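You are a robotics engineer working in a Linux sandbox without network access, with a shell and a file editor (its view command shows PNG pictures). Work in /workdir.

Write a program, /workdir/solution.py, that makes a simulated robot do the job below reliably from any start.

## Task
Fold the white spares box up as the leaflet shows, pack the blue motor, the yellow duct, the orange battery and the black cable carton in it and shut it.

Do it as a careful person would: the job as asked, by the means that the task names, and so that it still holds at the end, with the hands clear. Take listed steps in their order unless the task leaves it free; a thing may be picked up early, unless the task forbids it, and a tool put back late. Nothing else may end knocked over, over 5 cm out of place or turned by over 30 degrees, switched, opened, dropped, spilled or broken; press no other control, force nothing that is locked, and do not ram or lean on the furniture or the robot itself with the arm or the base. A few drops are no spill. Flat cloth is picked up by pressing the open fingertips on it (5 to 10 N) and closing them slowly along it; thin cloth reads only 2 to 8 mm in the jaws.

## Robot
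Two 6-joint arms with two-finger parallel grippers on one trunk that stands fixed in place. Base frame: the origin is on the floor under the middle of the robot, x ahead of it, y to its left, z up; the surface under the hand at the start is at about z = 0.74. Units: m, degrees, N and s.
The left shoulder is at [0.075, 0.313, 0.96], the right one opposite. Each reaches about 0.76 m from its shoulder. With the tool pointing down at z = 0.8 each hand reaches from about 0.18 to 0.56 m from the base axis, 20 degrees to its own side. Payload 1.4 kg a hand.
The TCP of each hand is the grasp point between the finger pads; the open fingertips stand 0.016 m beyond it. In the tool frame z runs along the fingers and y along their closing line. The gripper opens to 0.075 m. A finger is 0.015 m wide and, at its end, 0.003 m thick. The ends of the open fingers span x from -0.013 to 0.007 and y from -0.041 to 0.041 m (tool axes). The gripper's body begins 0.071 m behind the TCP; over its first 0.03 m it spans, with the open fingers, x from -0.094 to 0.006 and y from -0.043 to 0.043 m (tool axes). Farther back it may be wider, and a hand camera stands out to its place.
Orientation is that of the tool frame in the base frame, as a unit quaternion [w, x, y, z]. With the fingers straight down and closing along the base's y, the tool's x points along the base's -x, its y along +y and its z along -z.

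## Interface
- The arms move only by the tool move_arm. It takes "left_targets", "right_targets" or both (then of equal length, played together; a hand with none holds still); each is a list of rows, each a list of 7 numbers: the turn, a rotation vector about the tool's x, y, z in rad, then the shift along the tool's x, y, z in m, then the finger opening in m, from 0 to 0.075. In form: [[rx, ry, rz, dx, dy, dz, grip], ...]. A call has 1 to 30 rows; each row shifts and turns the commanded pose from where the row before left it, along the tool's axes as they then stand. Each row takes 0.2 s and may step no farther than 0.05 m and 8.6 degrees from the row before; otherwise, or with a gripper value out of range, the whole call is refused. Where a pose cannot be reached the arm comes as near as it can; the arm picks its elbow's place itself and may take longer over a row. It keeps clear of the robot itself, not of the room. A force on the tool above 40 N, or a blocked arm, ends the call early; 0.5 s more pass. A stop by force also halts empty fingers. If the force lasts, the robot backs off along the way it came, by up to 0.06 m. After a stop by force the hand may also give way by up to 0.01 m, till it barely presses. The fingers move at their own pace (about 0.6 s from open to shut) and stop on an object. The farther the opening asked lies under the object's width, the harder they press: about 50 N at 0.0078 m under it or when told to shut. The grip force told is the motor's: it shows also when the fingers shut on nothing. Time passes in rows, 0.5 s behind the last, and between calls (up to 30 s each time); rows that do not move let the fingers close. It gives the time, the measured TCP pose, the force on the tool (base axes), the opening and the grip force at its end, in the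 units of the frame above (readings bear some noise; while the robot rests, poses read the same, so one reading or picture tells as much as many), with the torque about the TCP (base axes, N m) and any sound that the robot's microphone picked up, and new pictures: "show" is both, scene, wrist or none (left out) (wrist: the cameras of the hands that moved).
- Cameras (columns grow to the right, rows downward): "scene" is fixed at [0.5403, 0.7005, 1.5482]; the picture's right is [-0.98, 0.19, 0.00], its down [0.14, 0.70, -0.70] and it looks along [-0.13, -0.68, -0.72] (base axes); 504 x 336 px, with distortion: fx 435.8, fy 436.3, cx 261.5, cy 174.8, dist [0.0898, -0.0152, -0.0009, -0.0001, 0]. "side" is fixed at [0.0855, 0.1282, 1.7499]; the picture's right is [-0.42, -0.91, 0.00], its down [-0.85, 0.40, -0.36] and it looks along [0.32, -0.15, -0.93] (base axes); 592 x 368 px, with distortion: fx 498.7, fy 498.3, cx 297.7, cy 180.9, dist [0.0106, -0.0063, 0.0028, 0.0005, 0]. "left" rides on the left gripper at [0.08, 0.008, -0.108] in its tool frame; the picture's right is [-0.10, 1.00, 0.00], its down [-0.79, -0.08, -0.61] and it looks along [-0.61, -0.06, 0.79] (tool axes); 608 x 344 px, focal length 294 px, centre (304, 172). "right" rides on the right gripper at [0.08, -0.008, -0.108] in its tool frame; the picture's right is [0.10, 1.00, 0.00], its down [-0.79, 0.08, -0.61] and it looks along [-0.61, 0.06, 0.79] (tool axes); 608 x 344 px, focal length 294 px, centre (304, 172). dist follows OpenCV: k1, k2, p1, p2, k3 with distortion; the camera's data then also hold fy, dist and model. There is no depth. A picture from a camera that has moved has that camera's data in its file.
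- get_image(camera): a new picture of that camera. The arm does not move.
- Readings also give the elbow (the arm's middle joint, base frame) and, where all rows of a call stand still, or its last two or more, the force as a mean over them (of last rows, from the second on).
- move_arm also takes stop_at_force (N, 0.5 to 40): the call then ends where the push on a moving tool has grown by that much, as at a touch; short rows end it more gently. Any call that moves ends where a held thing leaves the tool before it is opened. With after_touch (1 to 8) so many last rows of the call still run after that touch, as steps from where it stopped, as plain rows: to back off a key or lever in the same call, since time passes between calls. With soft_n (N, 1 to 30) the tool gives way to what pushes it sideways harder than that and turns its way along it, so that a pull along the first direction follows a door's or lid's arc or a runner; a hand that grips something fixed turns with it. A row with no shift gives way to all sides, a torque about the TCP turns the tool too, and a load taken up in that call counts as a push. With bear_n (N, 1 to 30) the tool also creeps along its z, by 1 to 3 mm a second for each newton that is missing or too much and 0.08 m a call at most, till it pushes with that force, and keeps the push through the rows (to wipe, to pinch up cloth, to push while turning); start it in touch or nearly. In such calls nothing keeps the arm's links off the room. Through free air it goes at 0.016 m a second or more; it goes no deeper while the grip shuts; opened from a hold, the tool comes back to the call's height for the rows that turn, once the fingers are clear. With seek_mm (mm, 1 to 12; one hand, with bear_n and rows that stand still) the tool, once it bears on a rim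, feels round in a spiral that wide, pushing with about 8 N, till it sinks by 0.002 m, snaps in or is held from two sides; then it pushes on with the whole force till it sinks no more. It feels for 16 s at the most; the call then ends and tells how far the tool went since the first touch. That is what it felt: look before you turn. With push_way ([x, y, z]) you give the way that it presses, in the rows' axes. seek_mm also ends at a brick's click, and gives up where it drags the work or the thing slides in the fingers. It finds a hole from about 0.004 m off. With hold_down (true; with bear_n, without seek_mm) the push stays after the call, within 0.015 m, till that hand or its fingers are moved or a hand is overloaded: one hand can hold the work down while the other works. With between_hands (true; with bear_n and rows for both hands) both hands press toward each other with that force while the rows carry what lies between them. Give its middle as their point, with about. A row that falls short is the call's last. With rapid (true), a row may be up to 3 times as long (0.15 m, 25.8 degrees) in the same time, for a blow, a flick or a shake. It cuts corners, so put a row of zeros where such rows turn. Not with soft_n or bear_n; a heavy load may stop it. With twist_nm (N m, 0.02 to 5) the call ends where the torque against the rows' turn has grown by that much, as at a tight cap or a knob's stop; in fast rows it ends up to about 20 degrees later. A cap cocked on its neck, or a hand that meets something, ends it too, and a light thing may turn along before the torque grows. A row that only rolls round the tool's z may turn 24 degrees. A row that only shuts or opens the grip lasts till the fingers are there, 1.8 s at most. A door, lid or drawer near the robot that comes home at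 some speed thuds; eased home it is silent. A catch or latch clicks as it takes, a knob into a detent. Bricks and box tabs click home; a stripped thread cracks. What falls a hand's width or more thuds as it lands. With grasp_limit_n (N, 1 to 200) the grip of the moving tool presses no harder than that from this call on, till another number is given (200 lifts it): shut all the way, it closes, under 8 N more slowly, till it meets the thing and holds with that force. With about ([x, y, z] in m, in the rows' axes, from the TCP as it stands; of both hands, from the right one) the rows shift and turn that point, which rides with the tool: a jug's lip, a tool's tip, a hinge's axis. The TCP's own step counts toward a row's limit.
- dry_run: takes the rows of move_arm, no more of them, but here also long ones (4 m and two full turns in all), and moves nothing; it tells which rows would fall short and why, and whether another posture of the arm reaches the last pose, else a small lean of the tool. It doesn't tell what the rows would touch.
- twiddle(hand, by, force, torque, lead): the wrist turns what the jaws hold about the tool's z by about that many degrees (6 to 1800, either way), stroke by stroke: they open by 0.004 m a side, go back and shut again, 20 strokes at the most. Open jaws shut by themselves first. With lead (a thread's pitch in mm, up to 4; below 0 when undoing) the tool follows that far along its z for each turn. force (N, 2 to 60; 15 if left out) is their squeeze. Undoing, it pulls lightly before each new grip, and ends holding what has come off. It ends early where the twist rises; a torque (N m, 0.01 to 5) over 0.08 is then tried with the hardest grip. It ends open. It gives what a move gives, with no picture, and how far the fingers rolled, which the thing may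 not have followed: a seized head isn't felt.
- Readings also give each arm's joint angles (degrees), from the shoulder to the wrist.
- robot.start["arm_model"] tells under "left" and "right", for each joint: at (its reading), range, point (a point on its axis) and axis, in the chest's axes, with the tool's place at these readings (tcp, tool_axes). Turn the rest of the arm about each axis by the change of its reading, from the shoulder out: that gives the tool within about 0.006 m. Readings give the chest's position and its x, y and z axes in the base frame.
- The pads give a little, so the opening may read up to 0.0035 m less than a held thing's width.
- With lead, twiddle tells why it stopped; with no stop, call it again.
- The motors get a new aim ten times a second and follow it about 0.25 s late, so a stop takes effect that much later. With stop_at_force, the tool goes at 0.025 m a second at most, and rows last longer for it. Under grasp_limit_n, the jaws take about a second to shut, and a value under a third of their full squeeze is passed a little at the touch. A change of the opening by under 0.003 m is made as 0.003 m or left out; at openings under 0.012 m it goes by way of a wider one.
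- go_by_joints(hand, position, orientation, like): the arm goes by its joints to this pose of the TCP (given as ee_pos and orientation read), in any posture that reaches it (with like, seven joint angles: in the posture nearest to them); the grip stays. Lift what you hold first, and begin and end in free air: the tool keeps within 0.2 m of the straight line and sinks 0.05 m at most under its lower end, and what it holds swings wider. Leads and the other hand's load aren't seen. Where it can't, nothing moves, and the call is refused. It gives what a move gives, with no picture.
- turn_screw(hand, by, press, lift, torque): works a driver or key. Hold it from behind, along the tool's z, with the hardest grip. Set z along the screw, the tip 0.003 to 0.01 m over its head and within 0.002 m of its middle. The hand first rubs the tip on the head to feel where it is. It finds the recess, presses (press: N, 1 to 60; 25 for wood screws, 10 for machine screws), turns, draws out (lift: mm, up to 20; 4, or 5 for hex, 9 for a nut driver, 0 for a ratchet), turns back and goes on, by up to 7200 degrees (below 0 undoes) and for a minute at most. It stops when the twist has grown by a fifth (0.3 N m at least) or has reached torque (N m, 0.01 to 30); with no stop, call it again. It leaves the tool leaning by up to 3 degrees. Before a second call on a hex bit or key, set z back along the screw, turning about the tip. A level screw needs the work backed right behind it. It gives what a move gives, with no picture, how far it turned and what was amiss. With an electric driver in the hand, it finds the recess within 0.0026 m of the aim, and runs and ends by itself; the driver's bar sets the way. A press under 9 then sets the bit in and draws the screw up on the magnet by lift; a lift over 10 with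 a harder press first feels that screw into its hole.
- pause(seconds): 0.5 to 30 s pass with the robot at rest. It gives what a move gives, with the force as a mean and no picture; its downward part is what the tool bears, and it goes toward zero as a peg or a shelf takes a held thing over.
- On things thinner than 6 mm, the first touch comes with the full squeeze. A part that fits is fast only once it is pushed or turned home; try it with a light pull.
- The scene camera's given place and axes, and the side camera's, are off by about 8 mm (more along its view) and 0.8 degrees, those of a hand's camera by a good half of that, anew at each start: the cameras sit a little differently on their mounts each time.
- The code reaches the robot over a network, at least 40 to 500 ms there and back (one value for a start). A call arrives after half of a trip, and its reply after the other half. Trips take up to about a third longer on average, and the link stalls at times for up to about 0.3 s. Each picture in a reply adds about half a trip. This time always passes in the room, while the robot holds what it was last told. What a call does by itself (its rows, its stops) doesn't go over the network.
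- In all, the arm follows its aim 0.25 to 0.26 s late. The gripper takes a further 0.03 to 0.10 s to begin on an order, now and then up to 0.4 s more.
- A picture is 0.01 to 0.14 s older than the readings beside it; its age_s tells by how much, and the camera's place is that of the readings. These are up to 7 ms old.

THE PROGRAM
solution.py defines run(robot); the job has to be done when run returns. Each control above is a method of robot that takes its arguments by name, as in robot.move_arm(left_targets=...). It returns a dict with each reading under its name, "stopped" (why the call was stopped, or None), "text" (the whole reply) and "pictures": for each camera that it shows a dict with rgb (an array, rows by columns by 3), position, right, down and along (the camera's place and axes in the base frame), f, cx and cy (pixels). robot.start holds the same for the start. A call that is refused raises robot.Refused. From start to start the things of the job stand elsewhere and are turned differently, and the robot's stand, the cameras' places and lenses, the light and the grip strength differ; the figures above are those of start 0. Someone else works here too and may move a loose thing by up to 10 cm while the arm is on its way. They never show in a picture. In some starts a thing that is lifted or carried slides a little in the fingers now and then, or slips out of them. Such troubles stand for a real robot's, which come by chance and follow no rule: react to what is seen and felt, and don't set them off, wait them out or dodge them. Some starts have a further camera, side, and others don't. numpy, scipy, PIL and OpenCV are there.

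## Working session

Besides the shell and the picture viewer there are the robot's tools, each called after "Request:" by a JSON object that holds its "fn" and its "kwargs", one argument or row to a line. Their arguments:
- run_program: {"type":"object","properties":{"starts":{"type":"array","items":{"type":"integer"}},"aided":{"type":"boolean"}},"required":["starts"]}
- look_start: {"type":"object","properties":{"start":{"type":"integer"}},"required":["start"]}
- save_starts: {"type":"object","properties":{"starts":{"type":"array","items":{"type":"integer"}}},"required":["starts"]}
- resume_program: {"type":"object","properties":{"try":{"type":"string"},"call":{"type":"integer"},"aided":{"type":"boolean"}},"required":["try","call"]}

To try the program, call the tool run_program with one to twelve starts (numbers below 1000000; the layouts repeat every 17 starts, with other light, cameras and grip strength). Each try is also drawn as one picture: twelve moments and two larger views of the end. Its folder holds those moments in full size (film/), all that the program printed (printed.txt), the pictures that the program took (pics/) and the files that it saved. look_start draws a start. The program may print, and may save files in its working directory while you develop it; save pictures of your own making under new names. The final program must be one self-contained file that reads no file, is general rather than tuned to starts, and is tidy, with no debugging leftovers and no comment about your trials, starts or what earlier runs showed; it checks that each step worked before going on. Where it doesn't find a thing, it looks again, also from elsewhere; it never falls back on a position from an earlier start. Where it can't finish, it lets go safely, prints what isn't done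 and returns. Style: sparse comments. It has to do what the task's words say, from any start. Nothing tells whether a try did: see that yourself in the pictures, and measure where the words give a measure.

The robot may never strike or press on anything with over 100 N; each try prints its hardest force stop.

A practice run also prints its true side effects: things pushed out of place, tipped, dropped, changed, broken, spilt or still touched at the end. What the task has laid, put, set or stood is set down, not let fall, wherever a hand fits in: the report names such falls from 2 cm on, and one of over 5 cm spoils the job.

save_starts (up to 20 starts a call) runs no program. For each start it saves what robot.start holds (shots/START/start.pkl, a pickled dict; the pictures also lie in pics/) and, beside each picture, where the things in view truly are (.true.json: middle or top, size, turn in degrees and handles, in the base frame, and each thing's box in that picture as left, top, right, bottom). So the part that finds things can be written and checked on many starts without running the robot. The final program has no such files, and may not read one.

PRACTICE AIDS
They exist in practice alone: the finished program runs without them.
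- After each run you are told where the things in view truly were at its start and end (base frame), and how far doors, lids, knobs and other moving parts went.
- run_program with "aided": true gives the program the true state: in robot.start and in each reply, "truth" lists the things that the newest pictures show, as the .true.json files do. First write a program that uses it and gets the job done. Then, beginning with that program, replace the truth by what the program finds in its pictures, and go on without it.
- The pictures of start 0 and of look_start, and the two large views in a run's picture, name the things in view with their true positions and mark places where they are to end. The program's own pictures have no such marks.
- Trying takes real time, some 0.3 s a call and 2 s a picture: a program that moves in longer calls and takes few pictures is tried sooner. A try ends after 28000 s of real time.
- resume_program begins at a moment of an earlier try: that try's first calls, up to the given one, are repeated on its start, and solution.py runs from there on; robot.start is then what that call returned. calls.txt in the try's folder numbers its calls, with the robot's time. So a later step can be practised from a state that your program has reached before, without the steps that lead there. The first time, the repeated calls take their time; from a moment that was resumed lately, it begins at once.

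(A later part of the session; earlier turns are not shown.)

```bash
cd /workdir; sed -n 1,420p src/g_skills.py
```

```text
# ---- grips and presses ----

def opposite(name):
    return name.replace('left', 'right') if 'left' in name else name.replace('right', 'left')


def ears(side):
    return side.replace('side', 'front ear'), side.replace('side', 'back ear')


def moment(name, angle):
    """What it takes to bend a crease, in N mm."""
    length = {'side': 112, 'ear': 36, 'wing': 96, 'flap': 183}[name.split()[-1]]
    return length * np.interp(angle, [0, 15, 90], [0, 1.1, 1.4])


def fingers(crease, slant, place, gap=0, force=np.zeros(3), offset=0):
    """Fingers that close across a crease and slant toward it; the point so far outward of their middle lies at place."""
    flip = 1 if crease[0, 0] < 0 else -1
    R = (crease @ turn(X, -slant))[:3, :3] @ np.diag([flip, -flip, -1])
    arm = -flip * offset * R[:, 1]
    return Way(frame(R, place - arm), gap, force, np.cross(arm, force))


def felt(hand, frame_, offset=0):
    """Where that point of the fingers has got to, in a crease's frame."""
    out = np.sign(hand.pose()[:3, 1] @ frame_[:3, 1])
    return at(inv(frame_), hand.touch((0, out * offset, 0)))


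def close_in(rig, hand, way):
    rig.move({hand: [way]}, 180)
    rig.settle(hand)


def lift(rig, *hands, height=70):
    rig.move({h: [Way(h.goal.pose), up(h.goal, height)] for h in hands}, 200)


def press(rig, presses, force):
    rig.move({h: [up(way, 8)] for h, way in presses.items()}, 160)
    rig.move({h: [way, way._replace(force=-5 * Z)] for h, way in presses.items()}, 22)
    rig.move({h: [way._replace(force=-force * Z)] for h, way in presses.items()}, 80)
    PRESSED(rig, presses)


def work(rig, hand, ways, speed):
    """Moves one hand while the other, pressing the box down, leans against its push."""
    held = rig.other(hand).goal
    rig.move({hand: ways, rig.other(hand): [held._replace(force=held.force * Z - 0.7 * way.force * [1, 1, 0]) for way in ways]}, speed)


def wall_grip(box, name, flip, lean=0, along=0):
    crease = box.crease(name) @ shift(0, 0, 3.4 * (name == 'front wall'))
    return crease @ frame(np.array([[flip, 0, 0], [0, 0, -1], [0, flip, 0]]), (along, 19, 0)) @ turn(Y, -lean)


def pinch(rig, hand, pose, thickness):
    close_in(rig, hand, up(pose, 28))
    rig.move({hand: [pose]}, 100)
    tips = np.vstack(hand.body()[:2])
    rig.need((rig.box.distance(tips[:, :3], set(NAMES) - set(BACK_EARS)) - tips[:, 3]).min() / 15 + 9 * (not rig.rehearsing), 'an ear is in the way')
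    rig.squeeze(hand, 0)
    rig.expect(-1.2 < hand.gap - thickness < 2.5, 'the fingers missed the wall')


def hold_front(rig, start):
    """The right hand takes the rolled wall, while the left goes to where it starts."""
    grip = wall_grip(rig.box, 'front wall', 1)
    approach(rig, {rig.left: start, rig.right: up(grip, 55, 28)})
    pinch(rig, rig.right, grip, 8.5)
    return grip


def lean_in(rig, hand, side):
    """A side stays as it is left, within some degrees; leaning out, it would lift its ears."""
    crease = rig.box.crease(side)
    rig.move({hand: [crease @ turn(X, 96 - rig.box.angles[side]) @ inv(crease) @ hand.goal.pose]}, 60)
    rig.box = rig.box.bent({side: 91})


def release(rig, hand):
    pose = hand.goal.pose
    rig.move({hand: [Way(pose), Way(pose, 24), up(pose, 55, 24)]}, 160)


# ---- moving the box ----

def stand(rig, pose):
    """Takes the box to stand there, if there is room."""
    rim = np.c_[rig.box.rim()[::2], np.zeros(len(RIM[::2]))]
    before = rig.room_round(rim)
    rig.box = rig.box.moved(pose)
    rim[:, :3] = rig.box.rim()[::2]
    rig.need(rig.room_round(rim) / np.clip(before, 1, 15) + 0.2 * (before < 3), 'the box would touch something')
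    rig.need(rig.room.bears(pose[:3, 3], 55), 'the box would hang off the table')


def trail(start, end, share, bow):
    return [shift(bow * sin(180 * t), 0, 0) @ blend(start, end, t) for t in np.linspace(0, share, 9)[1:]]


def shove(rig, poses, spread, lean):
    """Slides the flat blank under a fingertip of each hand."""
    start, half = rig.box.pose, poses[len(poses) // 2]
    points = np.array([(x, y, CARD) for x in range(-90, 91, 10) for y in range(-80, 191, 10)])
    points = points[np.all([rig.room.bears(at(pose, points), 15) for pose in (start, *poses)], 0)]
    rig.need(len(points) > 1, 'the box hangs off the table')
    grips = {}
    for hand in rig.hands:
        place = min(at(half, points), key=lambda p: np.linalg.norm(p[:2] - (370, half[1, 3] / 2 + spread * hand.side)))
        grips[hand] = inv(half) @ tool(place + 0.08 * lean * Z, -45 * hand.side, lean)
    approach(rig, {h: up(start @ grip, 70, 0) for h, grip in grips.items()})
    press(rig, {h: Way(start @ grip) for h, grip in grips.items()}, 5)
    for pose in poses:
        stand(rig, pose)
    rig.move({h: [Way(b @ grip, 0, 2.2 * unit((b @ grip - a @ grip)[:3, 3]) - 5 * Z) for a, b in zip([start] + poses, poses)]
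              for h, grip in grips.items()}, 100)
    rig.move({h: [Way(h.pose(), 0, -3 * Z), up(h.pose(), 70)] for h in rig.hands}, 160)


def swing(rig, poses, hand, name, flip, lean):
    """Draws the box along by a wall that stands."""
    grip = wall_grip(rig.box, name, flip, lean)
    approach(rig, {hand: up(grip, 55, 28), rig.other(hand): wide(rig.other(hand))})
    pinch(rig, hand, grip, 2 if name in SIDES else 8.5)
    haul(rig, hand, poses)
    rig.settle(hand)
    if name in SIDES:
        lean_in(rig, hand, name)
    release(rig, hand)


def haul(rig, hand, poses, torque=np.zeros(3)):
    grip = inv(rig.box.pose) @ hand.goal.pose
    for some in [[pose] for pose in poses] if rig.rehearsing else [poses]:
        stand(rig, some[-1])
        rig.move({hand: [Way(pose @ grip, 0, 0 * Z, torque) for pose in some]}, 110)


def swings(rig, poses, walls):
    return [(poses, hand, name, flip, lean) for lean in (15, 30, 0, 40) for hand in rig.hands for name in walls for flip in (1, -1)]


def mover(rig, station):
    """A skill and a way to bring the box to a station, or a part of the way there."""
    start, angles = rig.box.pose, rig.box.angles
    walls = ['front wall'] if angles['front wall'] > 80 else [name for name in SIDES if angles[name] > 70]
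    most = 1 if walls else min(1, 50 / (abs(spin(inv(start) @ station)[2]) + 1), 110 / np.linalg.norm((station - start)[:3, 3] + 1))
    for share in (most, 0.6 * most, 0.35 * most):
        for bow in (0, -40, 40):
            poses = trail(start, station, share, bow)
            if rig.rehearse(lambda rig: [stand(rig, pose) for pose in poses])[0]:
                ways = swings(rig, poses, walls) or [(poses, spread, lean) for lean in (0, 10, 20) for spread in (120, 150, 90)]
                how = rig.choose(swing if walls else shove, ways)
                if how:
                    return swing if walls else shove, how
                break
    return None


# ---- folding ----

def tipped(box, name, angle):
    """The box's pose when it is tipped about a panel's crease."""
    crease = box.hinge(name)
    return crease @ turn(X, -angle) @ inv(crease) @ box.pose


def prise_side(rig, name):
    """Holds a side flap down and tips the rest of the blank up by the far edge, which leaves the flap a little raised."""
    crease, far = rig.box.hinge(name), rig.box.hinge(opposite(name))
    hand, holder, hold = rig.facing(far), rig.facing(crease), fingers(crease, 15, at(crease, (0, 21, 1.5)))

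    hooked = rig.box.angles[opposite(name)] >= 5
    out, firm = (34, 1.5) if hooked else (41.5, 5)

    def way(angle, out, height, inward=0, across=0, down=0):
        edge = far @ turn(X, angle, (0, -203, 0))
        for slant in np.arange(12, 60, 2) + hooked * (16 + angle / 2):
            way = fingers(edge, slant, at(edge, (0, out, height)), 30, edge[:3, :3] @ (0, -inward, across) - down * Z, 15)
            if hand.joints(way.pose)[3] < LIMITS[3, 1] - 6:
                return way
        return way

    for pose in [tipped(rig.box, name, angle) for angle in (18, 35, 0)]:
        stand(rig, pose)
    approach(rig, {hand: up(way(0, 50, 0), 65), holder: up(hold, 65)})
    rig.doubt = SIDES
    press(rig, {holder: hold}, 20)
    close_in(rig, hand, way(0, 50, 6))
    rig.move({hand: [way(0, 50, -1.5), way(0, 49, -1.5, down=5)]}, 25)
    height = felt(hand, far, 15)[2]
    work(rig, hand, [way(0, out, height, firm + 1, 0, 2)], 20)
    NOTE(rig, 'edge', felt(hand, far, 15), height)
    for angles in ((2,), (5,), (9, 13), (20, 27, 35)):
        work(rig, hand, [way(angle, out, height, firm * (1 - angle / 120), 0.5) for angle in angles], 60)
    NOTE(rig, 'top', felt(hand, far @ turn(X, 35, (0, -203, 0)), 15))
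    work(rig, hand, [way(angle, out, height, firm / 2) for angle in (25, 15, 5)] + [way(3, 54, height)], 100)
    lift(rig, hand, holder)
    rig.box = rig.box.bent({name: 9})


def tip_box(rig, name, wall, flip, lean, back):
    """Does the same for a panel by a wall that stands."""
    crease = rig.box.hinge(name)
    holder, hold = rig.facing(crease), fingers(crease, 35, at(crease, (20 * (name in FRONT), 25, 3)))
    hand = rig.other(holder)
    grip = shift(-back * crease[:3, 1]) @ wall_grip(rig.box, wall, flip, lean)
    poses = [tipped(rig.box, name, angle) for angle in range(0, 46, 9)]
    approach(rig, {hand: up(grip, 55, 28), holder: up(hold, 65)})
    rig.doubt = FRONT + BACK_EARS if name in FRONT else SIDES
    pinch(rig, hand, grip, 2)
    press(rig, {holder: hold}, 20)
    haul(rig, hand, poses[1:], -250 * crease[:3, 0])
    haul(rig, hand, poses[4:2:-1])
    rig.move({holder: [hold, up(hold.pose @ shift(0, 0, -40), 50)]}, 200)
    haul(rig, hand, poses[2::-1])
    lean_in(rig, hand, wall)
    release(rig, hand)
    rig.box = rig.box.bent({name: 12})


def tips(name):
    return [(name, wall, flip, lean, back) for lean in (40, 30, 15, 0) for back in ((15, 3) if name in FRONT else (0,))
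            for wall in SIDES if wall != name for flip in (1, -1)]


def raise_side(rig, name):
    """Card springs back, so the side is pushed far over and held there."""
    crease, far, start = rig.box.hinge(name), rig.box.hinge(opposite(name)), rig.box.angles[name]
    hand, holder, hold = rig.facing(crease), rig.facing(far), fingers(far, 25, at(far, (0, -52, 1.5)))

    def flat(out, height, inward=0, down=0):
        return fingers(crease, 32, at(crease, (0, out, height)), 30, -inward * crease[:3, 1] - down * Z, 15)

    def arc(angle, load=1, back=0):
        flap, out = crease @ turn(X, angle), np.interp(angle, [15, 45], [32, 27])
        force = 0.9 * moment(name, angle) / np.interp(angle, [50, 70], [41, out]) + np.interp(angle, [130, 143, 156], [0, 7, 10])
        place = at(flap, (0, out + back, np.interp(angle, [90, 150], [-1.5, -3])))
        return fingers(crease, np.interp(angle, [45, 90], [32, 6]), place, 30, load * force * flap[:3, 2], 15)

    entry = flat(52, 7) if start < 25 else arc(start - 12, 0, 28)
    approach(rig, {hand: up(entry, 55), holder: up(hold, 65)})
    rig.doubt = [name, *ears(name)]
    press(rig, {holder: hold}, 24)
    close_in(rig, hand, entry)
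    if start < 25:
        rig.move({hand: [flat(51, 0), flat(50, -1, 0, 4), flat(33, -1, 2, 2)]}, 25)
        NOTE(rig, 'scoop', felt(hand, crease, 15))
    else:
        rig.move({hand: [arc(start - 12, 0)]}, 60)
    work(rig, hand, [arc(angle) for angle in (15, 30, 45, 60, 75, 90, 105, 120, 132, 143, 150, 156) if angle > start - 10], 60)
    NOTE(rig, 'over', felt(hand, crease, 15))
    rig.pause(3)
    work(rig, hand, [arc(angle, (angle - 82) / 80) for angle in (130, 110, 92, 82)] + [up(arc(74, 0), 50)], 100)
    lift(rig, holder)
    rig.box = rig.box.bent({name: 91} | dict.fromkeys(ears(name), -38))


def fold_sides(rig):
    for name in SIDES:
        if rig.box.angles[name] < 5:
            rig.do(tip_box, tips(name)) if rig.box.angles[opposite(name)] > 70 else rig.do(prise_side, [(name,)])
            look(rig)
            rig.expect(rig.box.angles[name] >= 5, f'the {name} still lies flat')
    for name in SIDES:
        if rig.box.angles[name] < 88:
            rig.do(raise_side, [(name,)])
            look(rig)


def turn_ear(rig, hand, name, also, lean):
    """Pinches the near ear and turns it with the wrist."""
    box, now = rig.box, rig.box.angles[name]

    def way(angle, gap=0, height=0, torque=0):
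        ear = box.bent({name: angle}).crease(name)
        sense = np.sign(ear[2, 0])
        grip = ear @ frame(np.array([[0, 0, -sense], [-1, 0, 0], [0, sense, 0]]), (sense * (2 + height), 34 + 0.35 * lean, 0))
        return Way(grip @ turn(Y, -lean), gap, 0 * Z, torque * ear[:3, 0])

    def astride(angle, height):
        return Way(frame(way(angle).pose[:3, :3], way(now, 0, height).pose[:3, 3]), min(28 + 0.7 * (angle - now), 75))

    start = next((a for a in np.arange(now, now + 76, 2) if hand.slack(astride(a, 55)) > 5), now + 76)
    also(astride(start, 55))
    close_in(rig, hand, astride(start, 25))
    rig.move({hand: [astride(start, 0), way(start, 22)]}, 80)
    rig.squeeze(hand, 0)
    rig.expect(0.8 < hand.gap < 5, f'the fingers missed the {name}')
    rig.move({hand: [way(a, 0, 0, moment(name, a)) for a in np.linspace(start, 158, 8)[1:]]}, 100)
    rig.pause(3)
    rig.move({hand: [way(a, 0, 0, 0.8 * (a - 88)) for a in (135, 112, 90)] + [way(90, 25), way(90, 25, 55)]}, 100)
    rig.box = box.bent({name: 88, PANELS[name].parent: 88})


def crimp_ear(rig, hand, name, also):
    """Sweeps the far ear round with one finger and squeezes it against its side."""
    side, now = PANELS[name].parent, rig.box.angles[name]
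    hinge = rig.box.bent({side: 90}).hinge(name)

    def way(inward, out, gap=46, height=0):
        return Way(tool(at(hinge, (0, out, inward - gap / 2)) + height * Z, heading(hinge[:3, 1])), gap)

    first = min(47 * sin(now), 16 * sin(now) / max(cos(now), 0.1), 42) - 18
    also(way(first, 24, 30, 55))
    close_in(rig, hand, way(first, 24, 30, 25))
    rig.move({hand: [way(first, 24, 30), way(25, 24), way(25, -6), way(24, -12, 26.5), way(24, -20, 26.5)]}, 70)
    NOTE(rig, 'round', felt(hand, hinge))
    rig.move({hand: [way(8, -20, 9)]}, 30)
    rig.pause(2)
    NOTE(rig, 'crimp', hand.gap)
    rig.move({hand: [way(24, -20, 26), way(30, -8, 26), way(27, -2, 34), way(25, 8, 36), way(25, 8, 36, 55)]}, 50)
    rig.box = rig.box.bent({name: 93, side: 91})


def fold_ears(rig, side, lean):
    far = rig.box.hinge(opposite(side))
    holder, hold = rig.facing(far), fingers(far, 20, at(far, (0, -42, 1.5)))
    hand = rig.other(holder)

    def go(way):
        if holder.goal.force.any():
            return rig.travel({hand: way})
        approach(rig, {hand: way, holder: up(hold, 65)})
        press(rig, {holder: hold}, 22)

    rig.doubt = [side, *ears(side)]
    for name, skill in zip(sorted(ears(side), key=lambda name: rig.box.hinge(name)[0, 3]), (partial(turn_ear, lean=lean), crimp_ear)):
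        if rig.box.angles[name] < 85:
            skill(rig, hand, name, go)
    lift(rig, holder)
    look(rig)
    straighten(rig, [side])


def straighten(rig, sides):
    for side in sides:
        how = rig.box.angles[side] < 87 and rig.choose(swing, swings(rig, [rig.box.pose], [side]))
        if how:
            NOTE(rig, 'straighten', side)
            rig.attempt(swing, how)
            look(rig)


# wall's angle, curl of its top, place on the inner wall, slant, gap, push across, push inward, finger's thickness
ROLL = [(20, 5, 27, 35, 0, 1.5, 1.5, 3), (40, 15, 27, 35, 0, 2.5, 1, 3), (65, 15, 28, 32, 10, 2.8, 0.5, 3), (85, 15, 30, 30, 30, 3, 0, 3),
        (92, 30, 30, 28, 44, 5, 0, 3), (90, 55, 30, 28, 44, 7, 0, 3), (90, 80, 30, 25, 42, 7.5, 1, 1.5), (90, 105, 30, 12, 38, 7, 5, 0),
        (90, 125, 30, 0, 34, 6, 9, 0)]
ROLLED = dict(zip(FRONT, (89.4, 82, 97))) | dict.fromkeys(SIDES + FRONT_EARS, 90)


def roll_front(rig):
    """One finger raises the front wall and curls its end over, the other ends outside it; then both squeeze it home."""
    box, hand, holder = rig.box, rig.right, rig.left
    crease, back = box.hinge('front wall'), box.hinge('back wall')
    hold = fingers(back, 35, at(back, (-25, -44, 3)))

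    def way(wall, curl, out, slant, gap, across=0, inward=0, thickness=3, height=-1.5):
        top = np.interp(curl, [0, 26, 103], [0, 13, 90])
        inner = box.bent(dict(zip(FRONT, (wall, top, curl - top)))).crease('inner wall')
        return fingers(crease, slant, at(inner, (0, out, height)), gap, across * inner[:3, 2] - inward * crease[:3, 1], -gap / 2 - thickness)

    def astride(gap, height, down, out=1.5):
        return fingers(crease, 0, at(crease, (0, out, height - 1.5)), gap, -down * Z, gap / 2)._replace(torque=0 * Z)

    raised, curled = box.angles['front wall'], box.angles['wall top'] + box.angles['inner wall']
    entry = way(0, 0, 54, 35, 0, height=12) if raised < 35 else way(raised, curled, 27, 35, 0, height=-18)
    approach(rig, {hand: up(entry, 53), holder: up(hold, 65)})
    rig.doubt = FRONT + BACK_EARS
    press(rig, {holder: hold}, 24)
    close_in(rig, hand, entry)
    if raised < 35:
        rig.move({hand: [way(0, 0, 50, 35, 0, height=6), way(0, 0, 30, 35, 0, 0, 1, height=6)]}, 50)
    NOTE(rig, 'scoop', felt(hand, crease))
    rig.box, rig.heard = box.bent(dict(zip(FRONT, (52, 48, 12)))), 'click' * rig.rehearsing
    work(rig, hand, [way(max(wall, raised - 8), max(curl, curled - 8), *rest) for wall, curl, *rest in ROLL], 60)
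    NOTE(rig, 'curl', felt(hand, crease), hand.gap)
    if felt(hand, crease)[2] > 38:
        rig.move({hand: [astride(44, 48, 2, 8), astride(40, 30, 8, 6)]}, 40)
        NOTE(rig, 'wide', felt(hand, crease))
    rig.move({hand: [astride(29, 14, 10)]}, 40)
    for down in (10, 14, 18):
        rig.move({hand: [astride(29, 4, down)]}, 40)
        NOTE(rig, 'down', felt(hand, crease))
        rig.expect(felt(hand, crease)[2] < 28, 'the inner wall will not go down')
        if felt(hand, crease)[2] < 6.5:
            break
    rig.move({hand: [astride(29, 4, 3)]}, 100)
    rig.move({hand: [astride(9, 4, 3)._replace(grip=0)]}, 30)
    rig.squeeze(hand, 0)
    NOTE(rig, 'squeezed', felt(hand, crease), hand.gap)
    if 6 < hand.gap < 14 or rig.rehearsing:
        latch(rig, hand)
    rig.squeeze(hand, 24 if rig.box.angles['front wall'] > 80 else 60)
    lift(rig, hand, height=75)
    lift(rig, holder)


def latch(rig, hand):
    """A light grip drags the inner wall down till its tabs click into their slots."""
    seat = rig.box.pose @ tool((0, -55.5, 6))
    for grip in (15, 19, 12):
        rig.squeeze(hand, 20)
        rig.move({hand: [up(seat, 13, 20)]}, 60)
        rig.squeeze(hand, 0, grip)
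        NOTE(rig, 'light', felt(hand, rig.box.pose), hand.gap)
        for down in (14, 21, 28):
            rig.move({hand: [Way(seat, 0, -down * Z)]}, 40)
            NOTE(rig, 'latch', felt(hand, rig.box.pose), hand.gap)
            if 'click' in rig.heard or felt(hand, seat)[2] > -1:
                break
        rig.move({hand: [Way(seat, 0, -3 * Z)]}, 100)
        if 'click' in rig.heard:
            rig.box, rig.doubt, rig.fixed = rig.box.bent(ROLLED), BACK_EARS, ROLLED
            return
```

```bash
cd /workdir; sed -n 420,600p src/g_skills.py; cat src/e_room.py
```

```text
def fold_front(rig):
    if rig.box.angles['front wall'] < 7:
        rig.do(tip_box, tips('front wall'))
        look(rig)
        rig.expect(rig.box.angles['front wall'] >= 7, 'the front wall still lies flat')
    straighten(rig, SIDES)
    rig.do(roll_front)
    look(rig)


def tuck_ears(rig):
    """Pushes back ears in that have crept out over the back wall's crease, where they would jam it."""
    hand, crease = rig.left, rig.box.hinge('back wall')
    for name in BACK_EARS:
        if rig.box.angles[name] < 87:
            x = -70 if 'left' in name else 60
            outside, inside = (fingers(crease, 25, at(crease, (x, y, 18)), 0, force * crease[:3, 1]) for y, force in ((26, 0), (-24, -2)))
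            rig.travel({hand: up(outside, 55)}) if rig.right.goal.grip == 0 and rig.right.goal.pose[2, 3] < TABLE + 30 else hold_front(rig, up(outside, 55))
            rig.doubt = BACK_EARS
            close_in(rig, hand, up(outside, 25))
            rig.move({hand: [outside, inside, outside, up(outside, 55)]}, 70)
            rig.box = rig.box.bent({name: 92})
    release(rig, rig.right)
    look(rig)


def raise_lid(rig):
    """One hand lifts the box so that the other gets under the flap and swings the lid up."""
    if not bent(87, *BACK_EARS)(rig):
        return tuck_ears(rig)
    hand, holder, crease = rig.left, rig.right, rig.box.hinge('back wall')

    def way(angle, out, slant=40, across=0, inward=0, height=-1.5):
        lid = crease @ turn(X, angle)
        return fingers(crease, slant, at(lid, (0, out, height)), 0, lid[:3, :3] @ (0, -inward, across), -3)._replace(torque=0 * Z)

    grip = hold_front(rig, up(way(0, 200), 65))
    rig.doubt = TOP + BACK_EARS
    rig.move({holder: [up(grip, 28)]}, 100)
    close_in(rig, hand, way(0, 200, height=8))
    rig.move({hand: [way(0, 172, height=8), way(8, 172, 40, 0, 1)]}, 60)
    rig.move({holder: [up(grip, 5)]}, 100)
    rig.move({holder: [Way(grip, 0, -10 * Z)]}, 30)
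    rig.move({hand: [way(a, 170 - 0.15 * max(a - 60, 0), 40 - 0.3 * max(a - 80, 0), 1.5, np.interp(a, [20, 60], [1, 0]))
                     for a in range(10, 111, 10)]}, 120)
    rig.pause(2)
    rig.move({hand: [way(a, 170) for a in (100, 80, 60, 50)] + [way(48, 215)]}, 160)
    rig.box = rig.box.bent({'back wall': 45, 'lid': 11})
    release(rig, holder)
    look(rig)


def fold_wing(rig, name, slant):
    box, hand = rig.box, rig.left
    sense = 1 if 'left' in name else -1

    def way(angle, gap=0, torque=0, back=0):
        wing = box.bent({name: angle}).crease(name)
        grip = wing @ frame(np.array([[0, 0, -sense], [-1, 0, 0], [0, sense, 0]]), (25 * sense, 27, 0)) @ turn(Y, slant)
        return Way(grip @ shift(0, 0, -back), gap, 0 * Z, torque * wing[:3, 0])

    now = box.angles[name]
    start = next((a for a in np.arange(now, now + 28, 2) if min(hand.slack(way(a, 0, 0, back)) for back in (0, 50)) > 5), now + 28)
    rig.need(hand.slack(way(158)) / 5, 'the left hand cannot turn so far')
    grip = hold_front(rig, way(start, 50, 0, 50))
    rig.doubt = [*TOP, name]
    rig.move({rig.right: [Way(grip, 0, -10 * Z)]}, 60)
    close_in(rig, hand, way(start, 50, 0, 25))
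    rig.move({hand: [way(start, 50), way(start, 8)]}, 80)
    rig.squeeze(hand, 0)
    rig.expect(0.8 < hand.gap < 5, f'the fingers missed the {name}')
    rig.move({hand: [way(a, 0, moment(name, a) * (1 + 0.05 * max(a - 140, 0)))
                     for a in (30, 45, 60, 80, 100, 120, 140, 150, 158) if a > start]}, 100)
    NOTE(rig, 'wing', hand.gap)
    rig.pause(3)
    rig.move({hand: [way(a, 0, 1.8 * (a - 86)) for a in (135, 112, 90)] + [way(90, 16), way(90, 16, 0, 50)]}, 100)
    rig.box = box.bent({name: 90})
    release(rig, rig.right)
    look(rig)


def fold_flap(rig, lean):
    box, hand = rig.box, rig.left

    def way(angle, gap=0, torque=0, back=0):
        give = np.interp(angle, [0, 70], [0, 10])
        flap = box.bent({'flap': angle} | {name: box.angles[name] - give for name in TOP[:2]}).crease('flap')
        grip = flap @ frame(np.array([[-1, 0, 0], [0, 0, -1], [0, -1, 0]]), (0, 14, 0)) @ turn(Y, -lean)
        return Way(grip @ shift(0, 0, -back), gap, 0 * Z, torque * flap[:3, 0])

    start = box.angles['flap']
    grip = hold_front(rig, way(start, 50, 0, 50))
    rig.doubt = TOP + WINGS
    rig.move({rig.right: [Way(grip, 0, -10 * Z)]}, 60)
    close_in(rig, hand, way(start, 50, 0, 30))
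    rig.move({hand: [way(start, 50), way(start, 8)]}, 80)
    rig.squeeze(hand, 0)
    rig.expect(0.8 < hand.gap < 5, 'the fingers missed the flap')
    rig.move({hand: [way(a, 0, moment('flap', a)) for a in (20, 40, 60, 80, 100, 112) if a > start]}, 100)
    rig.move({hand: [way(a, 0, 4 * (a - 56)) for a in (94, 76, 58)] + [way(58, 40), way(58, 40, 0, 50)]}, 100)
    rig.box = box.bent({'back wall': 34, 'lid': 8, 'flap': 52})
    release(rig, rig.right)
    look(rig)


def tucked(box, ajar):
    """Whether the flap is in and the lid no farther ajar than that."""
    wall, lid, flap = (box.angles[name] for name in TOP)
    return wall > 88 - ajar and wall + lid > 180 - ajar and flap > 45


# how far out from the front wall the guiding fingers go, and how hard they push
TUCKS = [(21, 0), (17, 0), (13, 0), (9, 1), (4, 2), (-10, 5), (-12, 7), (-14, 9), (-15, 11), (-16, 13), (-17, 15)]


def shut_lid(rig):
    """The left hand brings the lid over and presses it down; the flat of the right fingers guides the flap in behind the front wall."""
    box, hand, guide = rig.box, rig.left, rig.right
    back, front = box.hinge('back wall'), box.hinge('front wall')

    def on_lid(wall, angle, out, gap, slant, push=0, inward=0, off=0):
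        lid = box.bent({'back wall': wall, 'lid': angle}).crease('lid')
        top = fingers(back, slant, at(lid, (0, out, -1.5 - off)), gap, push * lid[:3, 2], -gap / 2)
        rear = fingers(back, slant, 0 * Z, gap, -inward * back[:3, 1], gap / 2)
        return top._replace(force=top.force + rear.force, torque=top.torque + rear.torque)

    def astride(ajar, push, inward=0, loose=0):
        slant = np.interp(ajar, [0, 10], [22, 34]) - loose
        return on_lid(90, 90 - ajar, 58, min((58 * cos(ajar) + 1.5 + loose) / cos(slant), 75), slant, push, inward)

    def fence(out, height, slant=10, inward=0):
        pose = front @ shift(0, out, height - 1.5) @ turn(X, -slant) @ frame(-np.array([Y, X, Z])) @ shift(-9.5, 0, 0)
        return Way(pose, 20, -inward * front[:3, 1])

    def ajar():
        _, y, z = felt(hand, back, -hand.gap / 2)
        return heading([-y, z - 42.6])

    def press_home():
        rig.move({hand: [astride(-2, 14, 0, 6)]}, 60)
        NOTE(rig, 'home', ajar())
        rig.move({hand: [astride(-2, 0, 0, 8), up(astride(-2, 0, 0, 10), 70)]}, 80)
        look(rig)

    wall, angle = box.angles['back wall'], box.angles['lid']
    if tucked(box, 16):
        approach(rig, {hand: up(astride(16, 0, 0, 10), 50), guide: wide(guide)})
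        rig.doubt, rig.box = TOP, box.bent(dict.fromkeys(TOP, 90))
        rig.move({hand: [astride(16, 0, 0, 10), astride(8, 10, 0, 4)]}, 60)
        return press_home()
    out, over = np.interp(wall + angle, [60, 85], [92, 40]), max(26, angle + 4)
    entry = on_lid(wall, angle, out + 38, 0, 40, off=25)
    approach(rig, {hand: up(entry, 30), guide: fence(16, 70, 25)})
    rig.doubt = TOP
    rig.move({hand: [entry, on_lid(wall, angle, out, 0, 40, off=15)], guide: [fence(16, 28, 25), fence(3, 28, 25)]}, 120)
    rig.box = box.bent({'back wall': 90, 'lid': 90, 'flap': 90})
    rig.move({hand: [on_lid(wall + (90 - wall) * t, angle + (over - angle) * t, out + (min(out, 72) - out) * t, 60 * t * t, 40, 1.5 * t)
                     for t in (0.35, 0.7, 1)] + [on_lid(90, max(over + 4, 48), 58, 75, min(30, 74 - over), 3.5), astride(28, 3, 0, 15)]}, 90)
    NOTE(rig, 'over', ajar())
    rig.expect(ajar() < 40, 'the lid will not come over')
    rig.move({guide: [fence(28, 28, 25), fence(28, 55, 25), fence(28, 55)], hand: [astride(28, 3, 0, loose) for loose in (15, 8, 0)]}, 120)
    rig.settle(guide)
    height, angle = 55, 27
    for out, force in TUCKS:
        rig.move({guide: [fence(out, height, 8, force)], hand: [astride(angle - min(force / 2, 5), 3, 0.4 * force)]}, 40)
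        _, y, z = at(inv(front), guide.touch((9.5, 0, 0)))
        NOTE(rig, 'tuck', force, 'ajar', ajar(), angle, felt(hand, back, hand.gap / 2), 'fence', y, z, height)
        if y < -14:
            break
        height += np.clip(0.7 * (52.5 - z), -6, 6) * (abs(52.5 - z) > 3.5)
        angle += np.clip(0.7 * (25.5 - ajar()), -5, 6) * (abs(25.5 - ajar()) > 3.5)
    rig.expect(y < -11, 'the flap will not go in')
    rig.move({guide: [fence(-14, height - 1, 10, 0.7 * force)], hand: [astride(12, 15)]}, 60)
    rig.move({guide: [fence(-12, height + 7, 14, 3), fence(-6, 76, 14)], hand: [astride(10, 15), astride(8, 13)]}, 25)
    NOTE(rig, 'in', ajar())
    rig.move({guide: [fence(50, 85, 14)], hand: [astride(2, 14, 0, 4)]}, 60)
    press_home()


# ---- the table and what stands on it ----

FLOOR = np.dstack([GRID, np.full(GRID.shape[:2], TABLE)])


def middle_of(values, axis):
    return np.ma.median(np.ma.masked_invalid(values), axis).filled(np.nan)


def apart_from(thing):
    return thing.distance(FLOOR.reshape(-1, 3)).reshape(GRID.shape[:2])


def table_edge(lines, places):
    """The innermost place at which the pictures change colour along a whole line."""
    steps = np.log(lines[:, 2:] / lines[:, :-2])
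    step = np.where(np.isfinite(steps[..., 0]).sum(2) > 30, np.abs(middle_of(steps, 2)).sum(2), np.nan)
    step = np.nan_to_num(middle_of(step, 0))
    return places[max(find_peaks(step, prominence=0.15)[0], default=-1) + 1]


class Room:
    def __init__(self, views, box, parts=()):
        for view in views:
            view.hide([part.balls() for part in parts])
        blank = apart_from(box)
        maps = np.array([view.from_above() + 8 for view in views])
        names = np.array([view.name for view in views])
        self.greys = {name: middle_of(maps[names == name][:, np.abs(blank - 35) < 25].reshape(-1, 3), 0) for name in set(names)}
        maps /= np.array([self.greys[name] for name in names])[:, None, None]
        maps[:, blank < 8] = np.nan
        self.near = table_edge(maps[:, 10:80, 85:255], GRID[10:80, 0, 0])
        self.right = table_edge(maps[:, 45:130, 10:105].swapaxes(1, 2), GRID[0, 10:105, 1])
        plain = (np.abs(np.log(maps.mean(3)) + 0.1) < 0.4) & (maps.max(3) < 1.13 * maps.min(3))
        seen = np.isfinite(maps[..., 0])
        self.bare = np.any([cv2.erode(np.uint8(p | ~s), np.ones((3, 3))) & s for p, s in zip(plain, seen)], 0) | (blank < 14)
        for part in parts:
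            self.bare |= apart_from(part) < 16
        filled = ~self.bare & (seen.any(0) | (GRID[..., 0] > 560)) & self.bears(FLOOR)
        filled = cv2.morphologyEx(np.uint8(filled), cv2.MORPH_OPEN, np.ones((3, 3)))
        filled |= np.maximum.accumulate(cv2.morphologyEx(filled, cv2.MORPH_OPEN, np.ones((1, 55))) & (GRID[..., 0] > 480), 0)
        self.apart = CELL * (cv2.distanceTransform(1 - filled, cv2.DIST_L2, 5) - cv2.distanceTransform(filled, cv2.DIST_L2, 5))

    def bears(self, points, spare=8):
        return (points[..., 0] > self.near + spare) & (points[..., 1] > self.right + spare)

    def distance(self, points):
        """Things are taken to be steep hills on their footprints."""
        beside, height = self.apart[cell(points)], points[:, 2] - TABLE
        return np.max([beside, (1.8 * beside + height - 20) / 2.06, height - 280], 0)


Kind = namedtuple('Kind', 'size layers tint berth')  # layers: height and inset; tint: log of red and blue over green
KINDS = {'black cable carton': Kind((68, 28, 18), [(0, 0), (18, 0)], None, (17, 6, 90)),
         'orange battery': Kind((68, 20, 20), [(0, 4), (4, 0.5), (16, 0.5), (20, 4)], (0.8, -0.8), (-20, 6, 90)),
         'yellow duct': Kind((48, 48, 26), [(0, -2), (2, -2), (26, 2)], (0.2, -1.3), (66, 2, 0)),
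         'blue motor': Kind((50, 50, 28), [(0, 0), (28, 0)], (-0.55, 0.45), (-65, 2, 0))}


class Part:
    """A thing to pack; its frame lies under its middle, x along its length."""

    def __init__(self, name, pose):
        self.name, self.pose = name, pose
        self.size = np.array(KINDS[name].size, float)
        self.round = self.size[0] == self.size[1]

    def points(self):
        angles = np.arange(0, 360, 15)
        ring = np.c_[cos(angles), sin(angles)] if self.round else np.array([(-1, -1), (-1, 1), (1, -1), (1, 1)])
        return at(self.pose, np.vstack([np.c_[ring * (self.size[:2] / 2 - inset), np.full(len(ring), z)]
                                        for z, inset in KINDS[self.name].layers]))

    def balls(self):
        length, width, height = self.size
        points = [(x * (length - width) / 2, 0, height / 2) for x in (-1, 0, 1)]
        return np.c_[at(self.pose, points), np.full(3, width / 2 + 2)]

    def distance(self, points):
        local = np.abs(at(inv(self.pose), points) - Z * self.size / 2)
        if self.round:
            local[:, 0], local[:, 1] = np.hypot(local[:, 0], local[:, 1]), 0
        return np.linalg.norm((local - self.size / 2).clip(0), axis=1)


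def tinted(view, grey, name):
    """How much each pixel has the part's colour, from 0 to 1, or NaN where the robot is."""
    rgb = (view.rgb + 8) / grey
    hue, tint = np.log(rgb[..., ::2] / rgb[..., 1:2]), KINDS[name].tint
    if tint is None:
        share = ((0.78 - rgb.max(2)) / 0.28).clip(0, 1) * (2 - 7 * np.linalg.norm(hue, axis=2)).clip(0, 1)
    else:
        along, across = np.moveaxis(hue @ np.array([tint, (-tint[1], tint[0])]).T / np.dot(tint, tint), 2, 0)
        share = (2 * along - 0.3).clip(0, 1) * (2 - 4.5 * np.abs(across) / (np.abs(along) + 0.05)).clip(0, 1)
    size = int(np.clip(5 * view.focal[0] / (view.eye[2, 3] - TABLE), 2, 8)) * 2 + 1
    share = cv2.morphologyEx(cv2.medianBlur(np.float32(share), 3), cv2.MORPH_CLOSE, np.ones((size, size)))
    return np.where(view.hidden > 0, np.nan, share)


def likeness(views, images, part, reach):
    """How sharply the part's colour ends at its outline, from 0 to 1."""
    points, total, weight = part.points(), 0, 1e-3
    for view, image in zip(views, images):
        uv = view.pixels(points)
        scale = view.focal[0] / np.linalg.norm(points.mean(0) - view.eye[:3, 3])
        ring = cv2.convexHull(np.float32(uv))[:, 0]
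        if len(ring) > 2 and uv.min() > -500:
            ring = np.r_[ring, ring[:1]]
            length = np.r_[0, np.cumsum(np.linalg.norm(np.diff(ring, axis=0), axis=1))]
            ring = np.array([np.interp(np.linspace(0, length[-1], 49), length, column) for column in ring.T]).T
            normals = np.diff(ring, axis=0)[:, ::-1] * [1, -1] * 48 / length[-1]
            offsets = max(reach * scale, 1.5) * np.array([-1, -0.4, 0.4, 1])
            fall = view.sample(image, (ring[1:] + ring[:-1])[:, None] / 2 + offsets[:, None] * normals[:, None]) @ [1, 1, -1, -1]
            total += scale * np.nansum(fall) / 96
            weight += scale * (0.9 * np.isfinite(fall).mean() + 0.1 * np.isfinite(fall).any())
    return total / weight


def find_part(rig, views, name):
    """The part as the pictures show it, or None; it is sought where it was, then all over the table."""
    images = [tinted(view, rig.room.greys[view.name], name) for view in views]

    def fitted(x, y, yaw, floor):
        part = lambda v: Part(name, shift(0, 0, floor) @ spot(*v))
        v = np.array([x, y, yaw], float)
        for reach in (7, 2.5):
            v = minimize(lambda v: -likeness(views, images, part(v), reach), v, method='Nelder-Mead',
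                         options=dict(initial_simplex=v + reach * np.r_[np.eye(3), [np.zeros(3)]], xatol=0.3, fatol=0.01)).x
        return likeness(views, images, part(v), 4), part(v)

    found = []
    if name in rig.parts:
        found.append(fitted(*where(rig.parts[name].pose), rig.parts[name].pose[2, 3] - TABLE))
    if not found or found[0][0] < 0.5:
        shares = np.array([view.sample(image, view.pixels(FLOOR + 12 * Z)) for view, image in zip(views, images)])
        votes = np.float32(np.nansum(shares, 0) / (np.isfinite(shares).sum(0) + 0.5))
        round_it = FLOOR[:25, :25].reshape(-1, 3)
        stencils = [Part(name, spot(*GRID[12, 12], yaw)).distance(round_it).reshape(25, 25) for yaw in range(0, 180, 15)]
        fits = np.array([cv2.filter2D(votes, -1, (d < 1) / (d < 1).sum() - (np.abs(d - 10) < 5) / (np.abs(d - 10) < 5).sum()) for d in stencils])
        fits *= rig.room.bears(FLOOR, 0) & (GRID[..., 0] < 760) & (np.abs(GRID[..., 1]) < 520)
        for other in rig.parts.values():
            fits *= (other.name == name) | (apart_from(other) > 3)
        for _ in range(3):
            k, *index = np.unravel_index(fits.argmax(), fits.shape)
            found.append(fitted(*GRID[tuple(index)], 15 * k, 0))
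            fits *= np.linalg.norm(GRID - GRID[tuple(index)], axis=2) > 50
            if found[-1][0] > 0.48:
                break
    score, part = max(found, key=lambda pair: pair[0])
    SCORES[name] = [round(s, 2) for s, _ in found]
    return part if score > 0.35 else None
```

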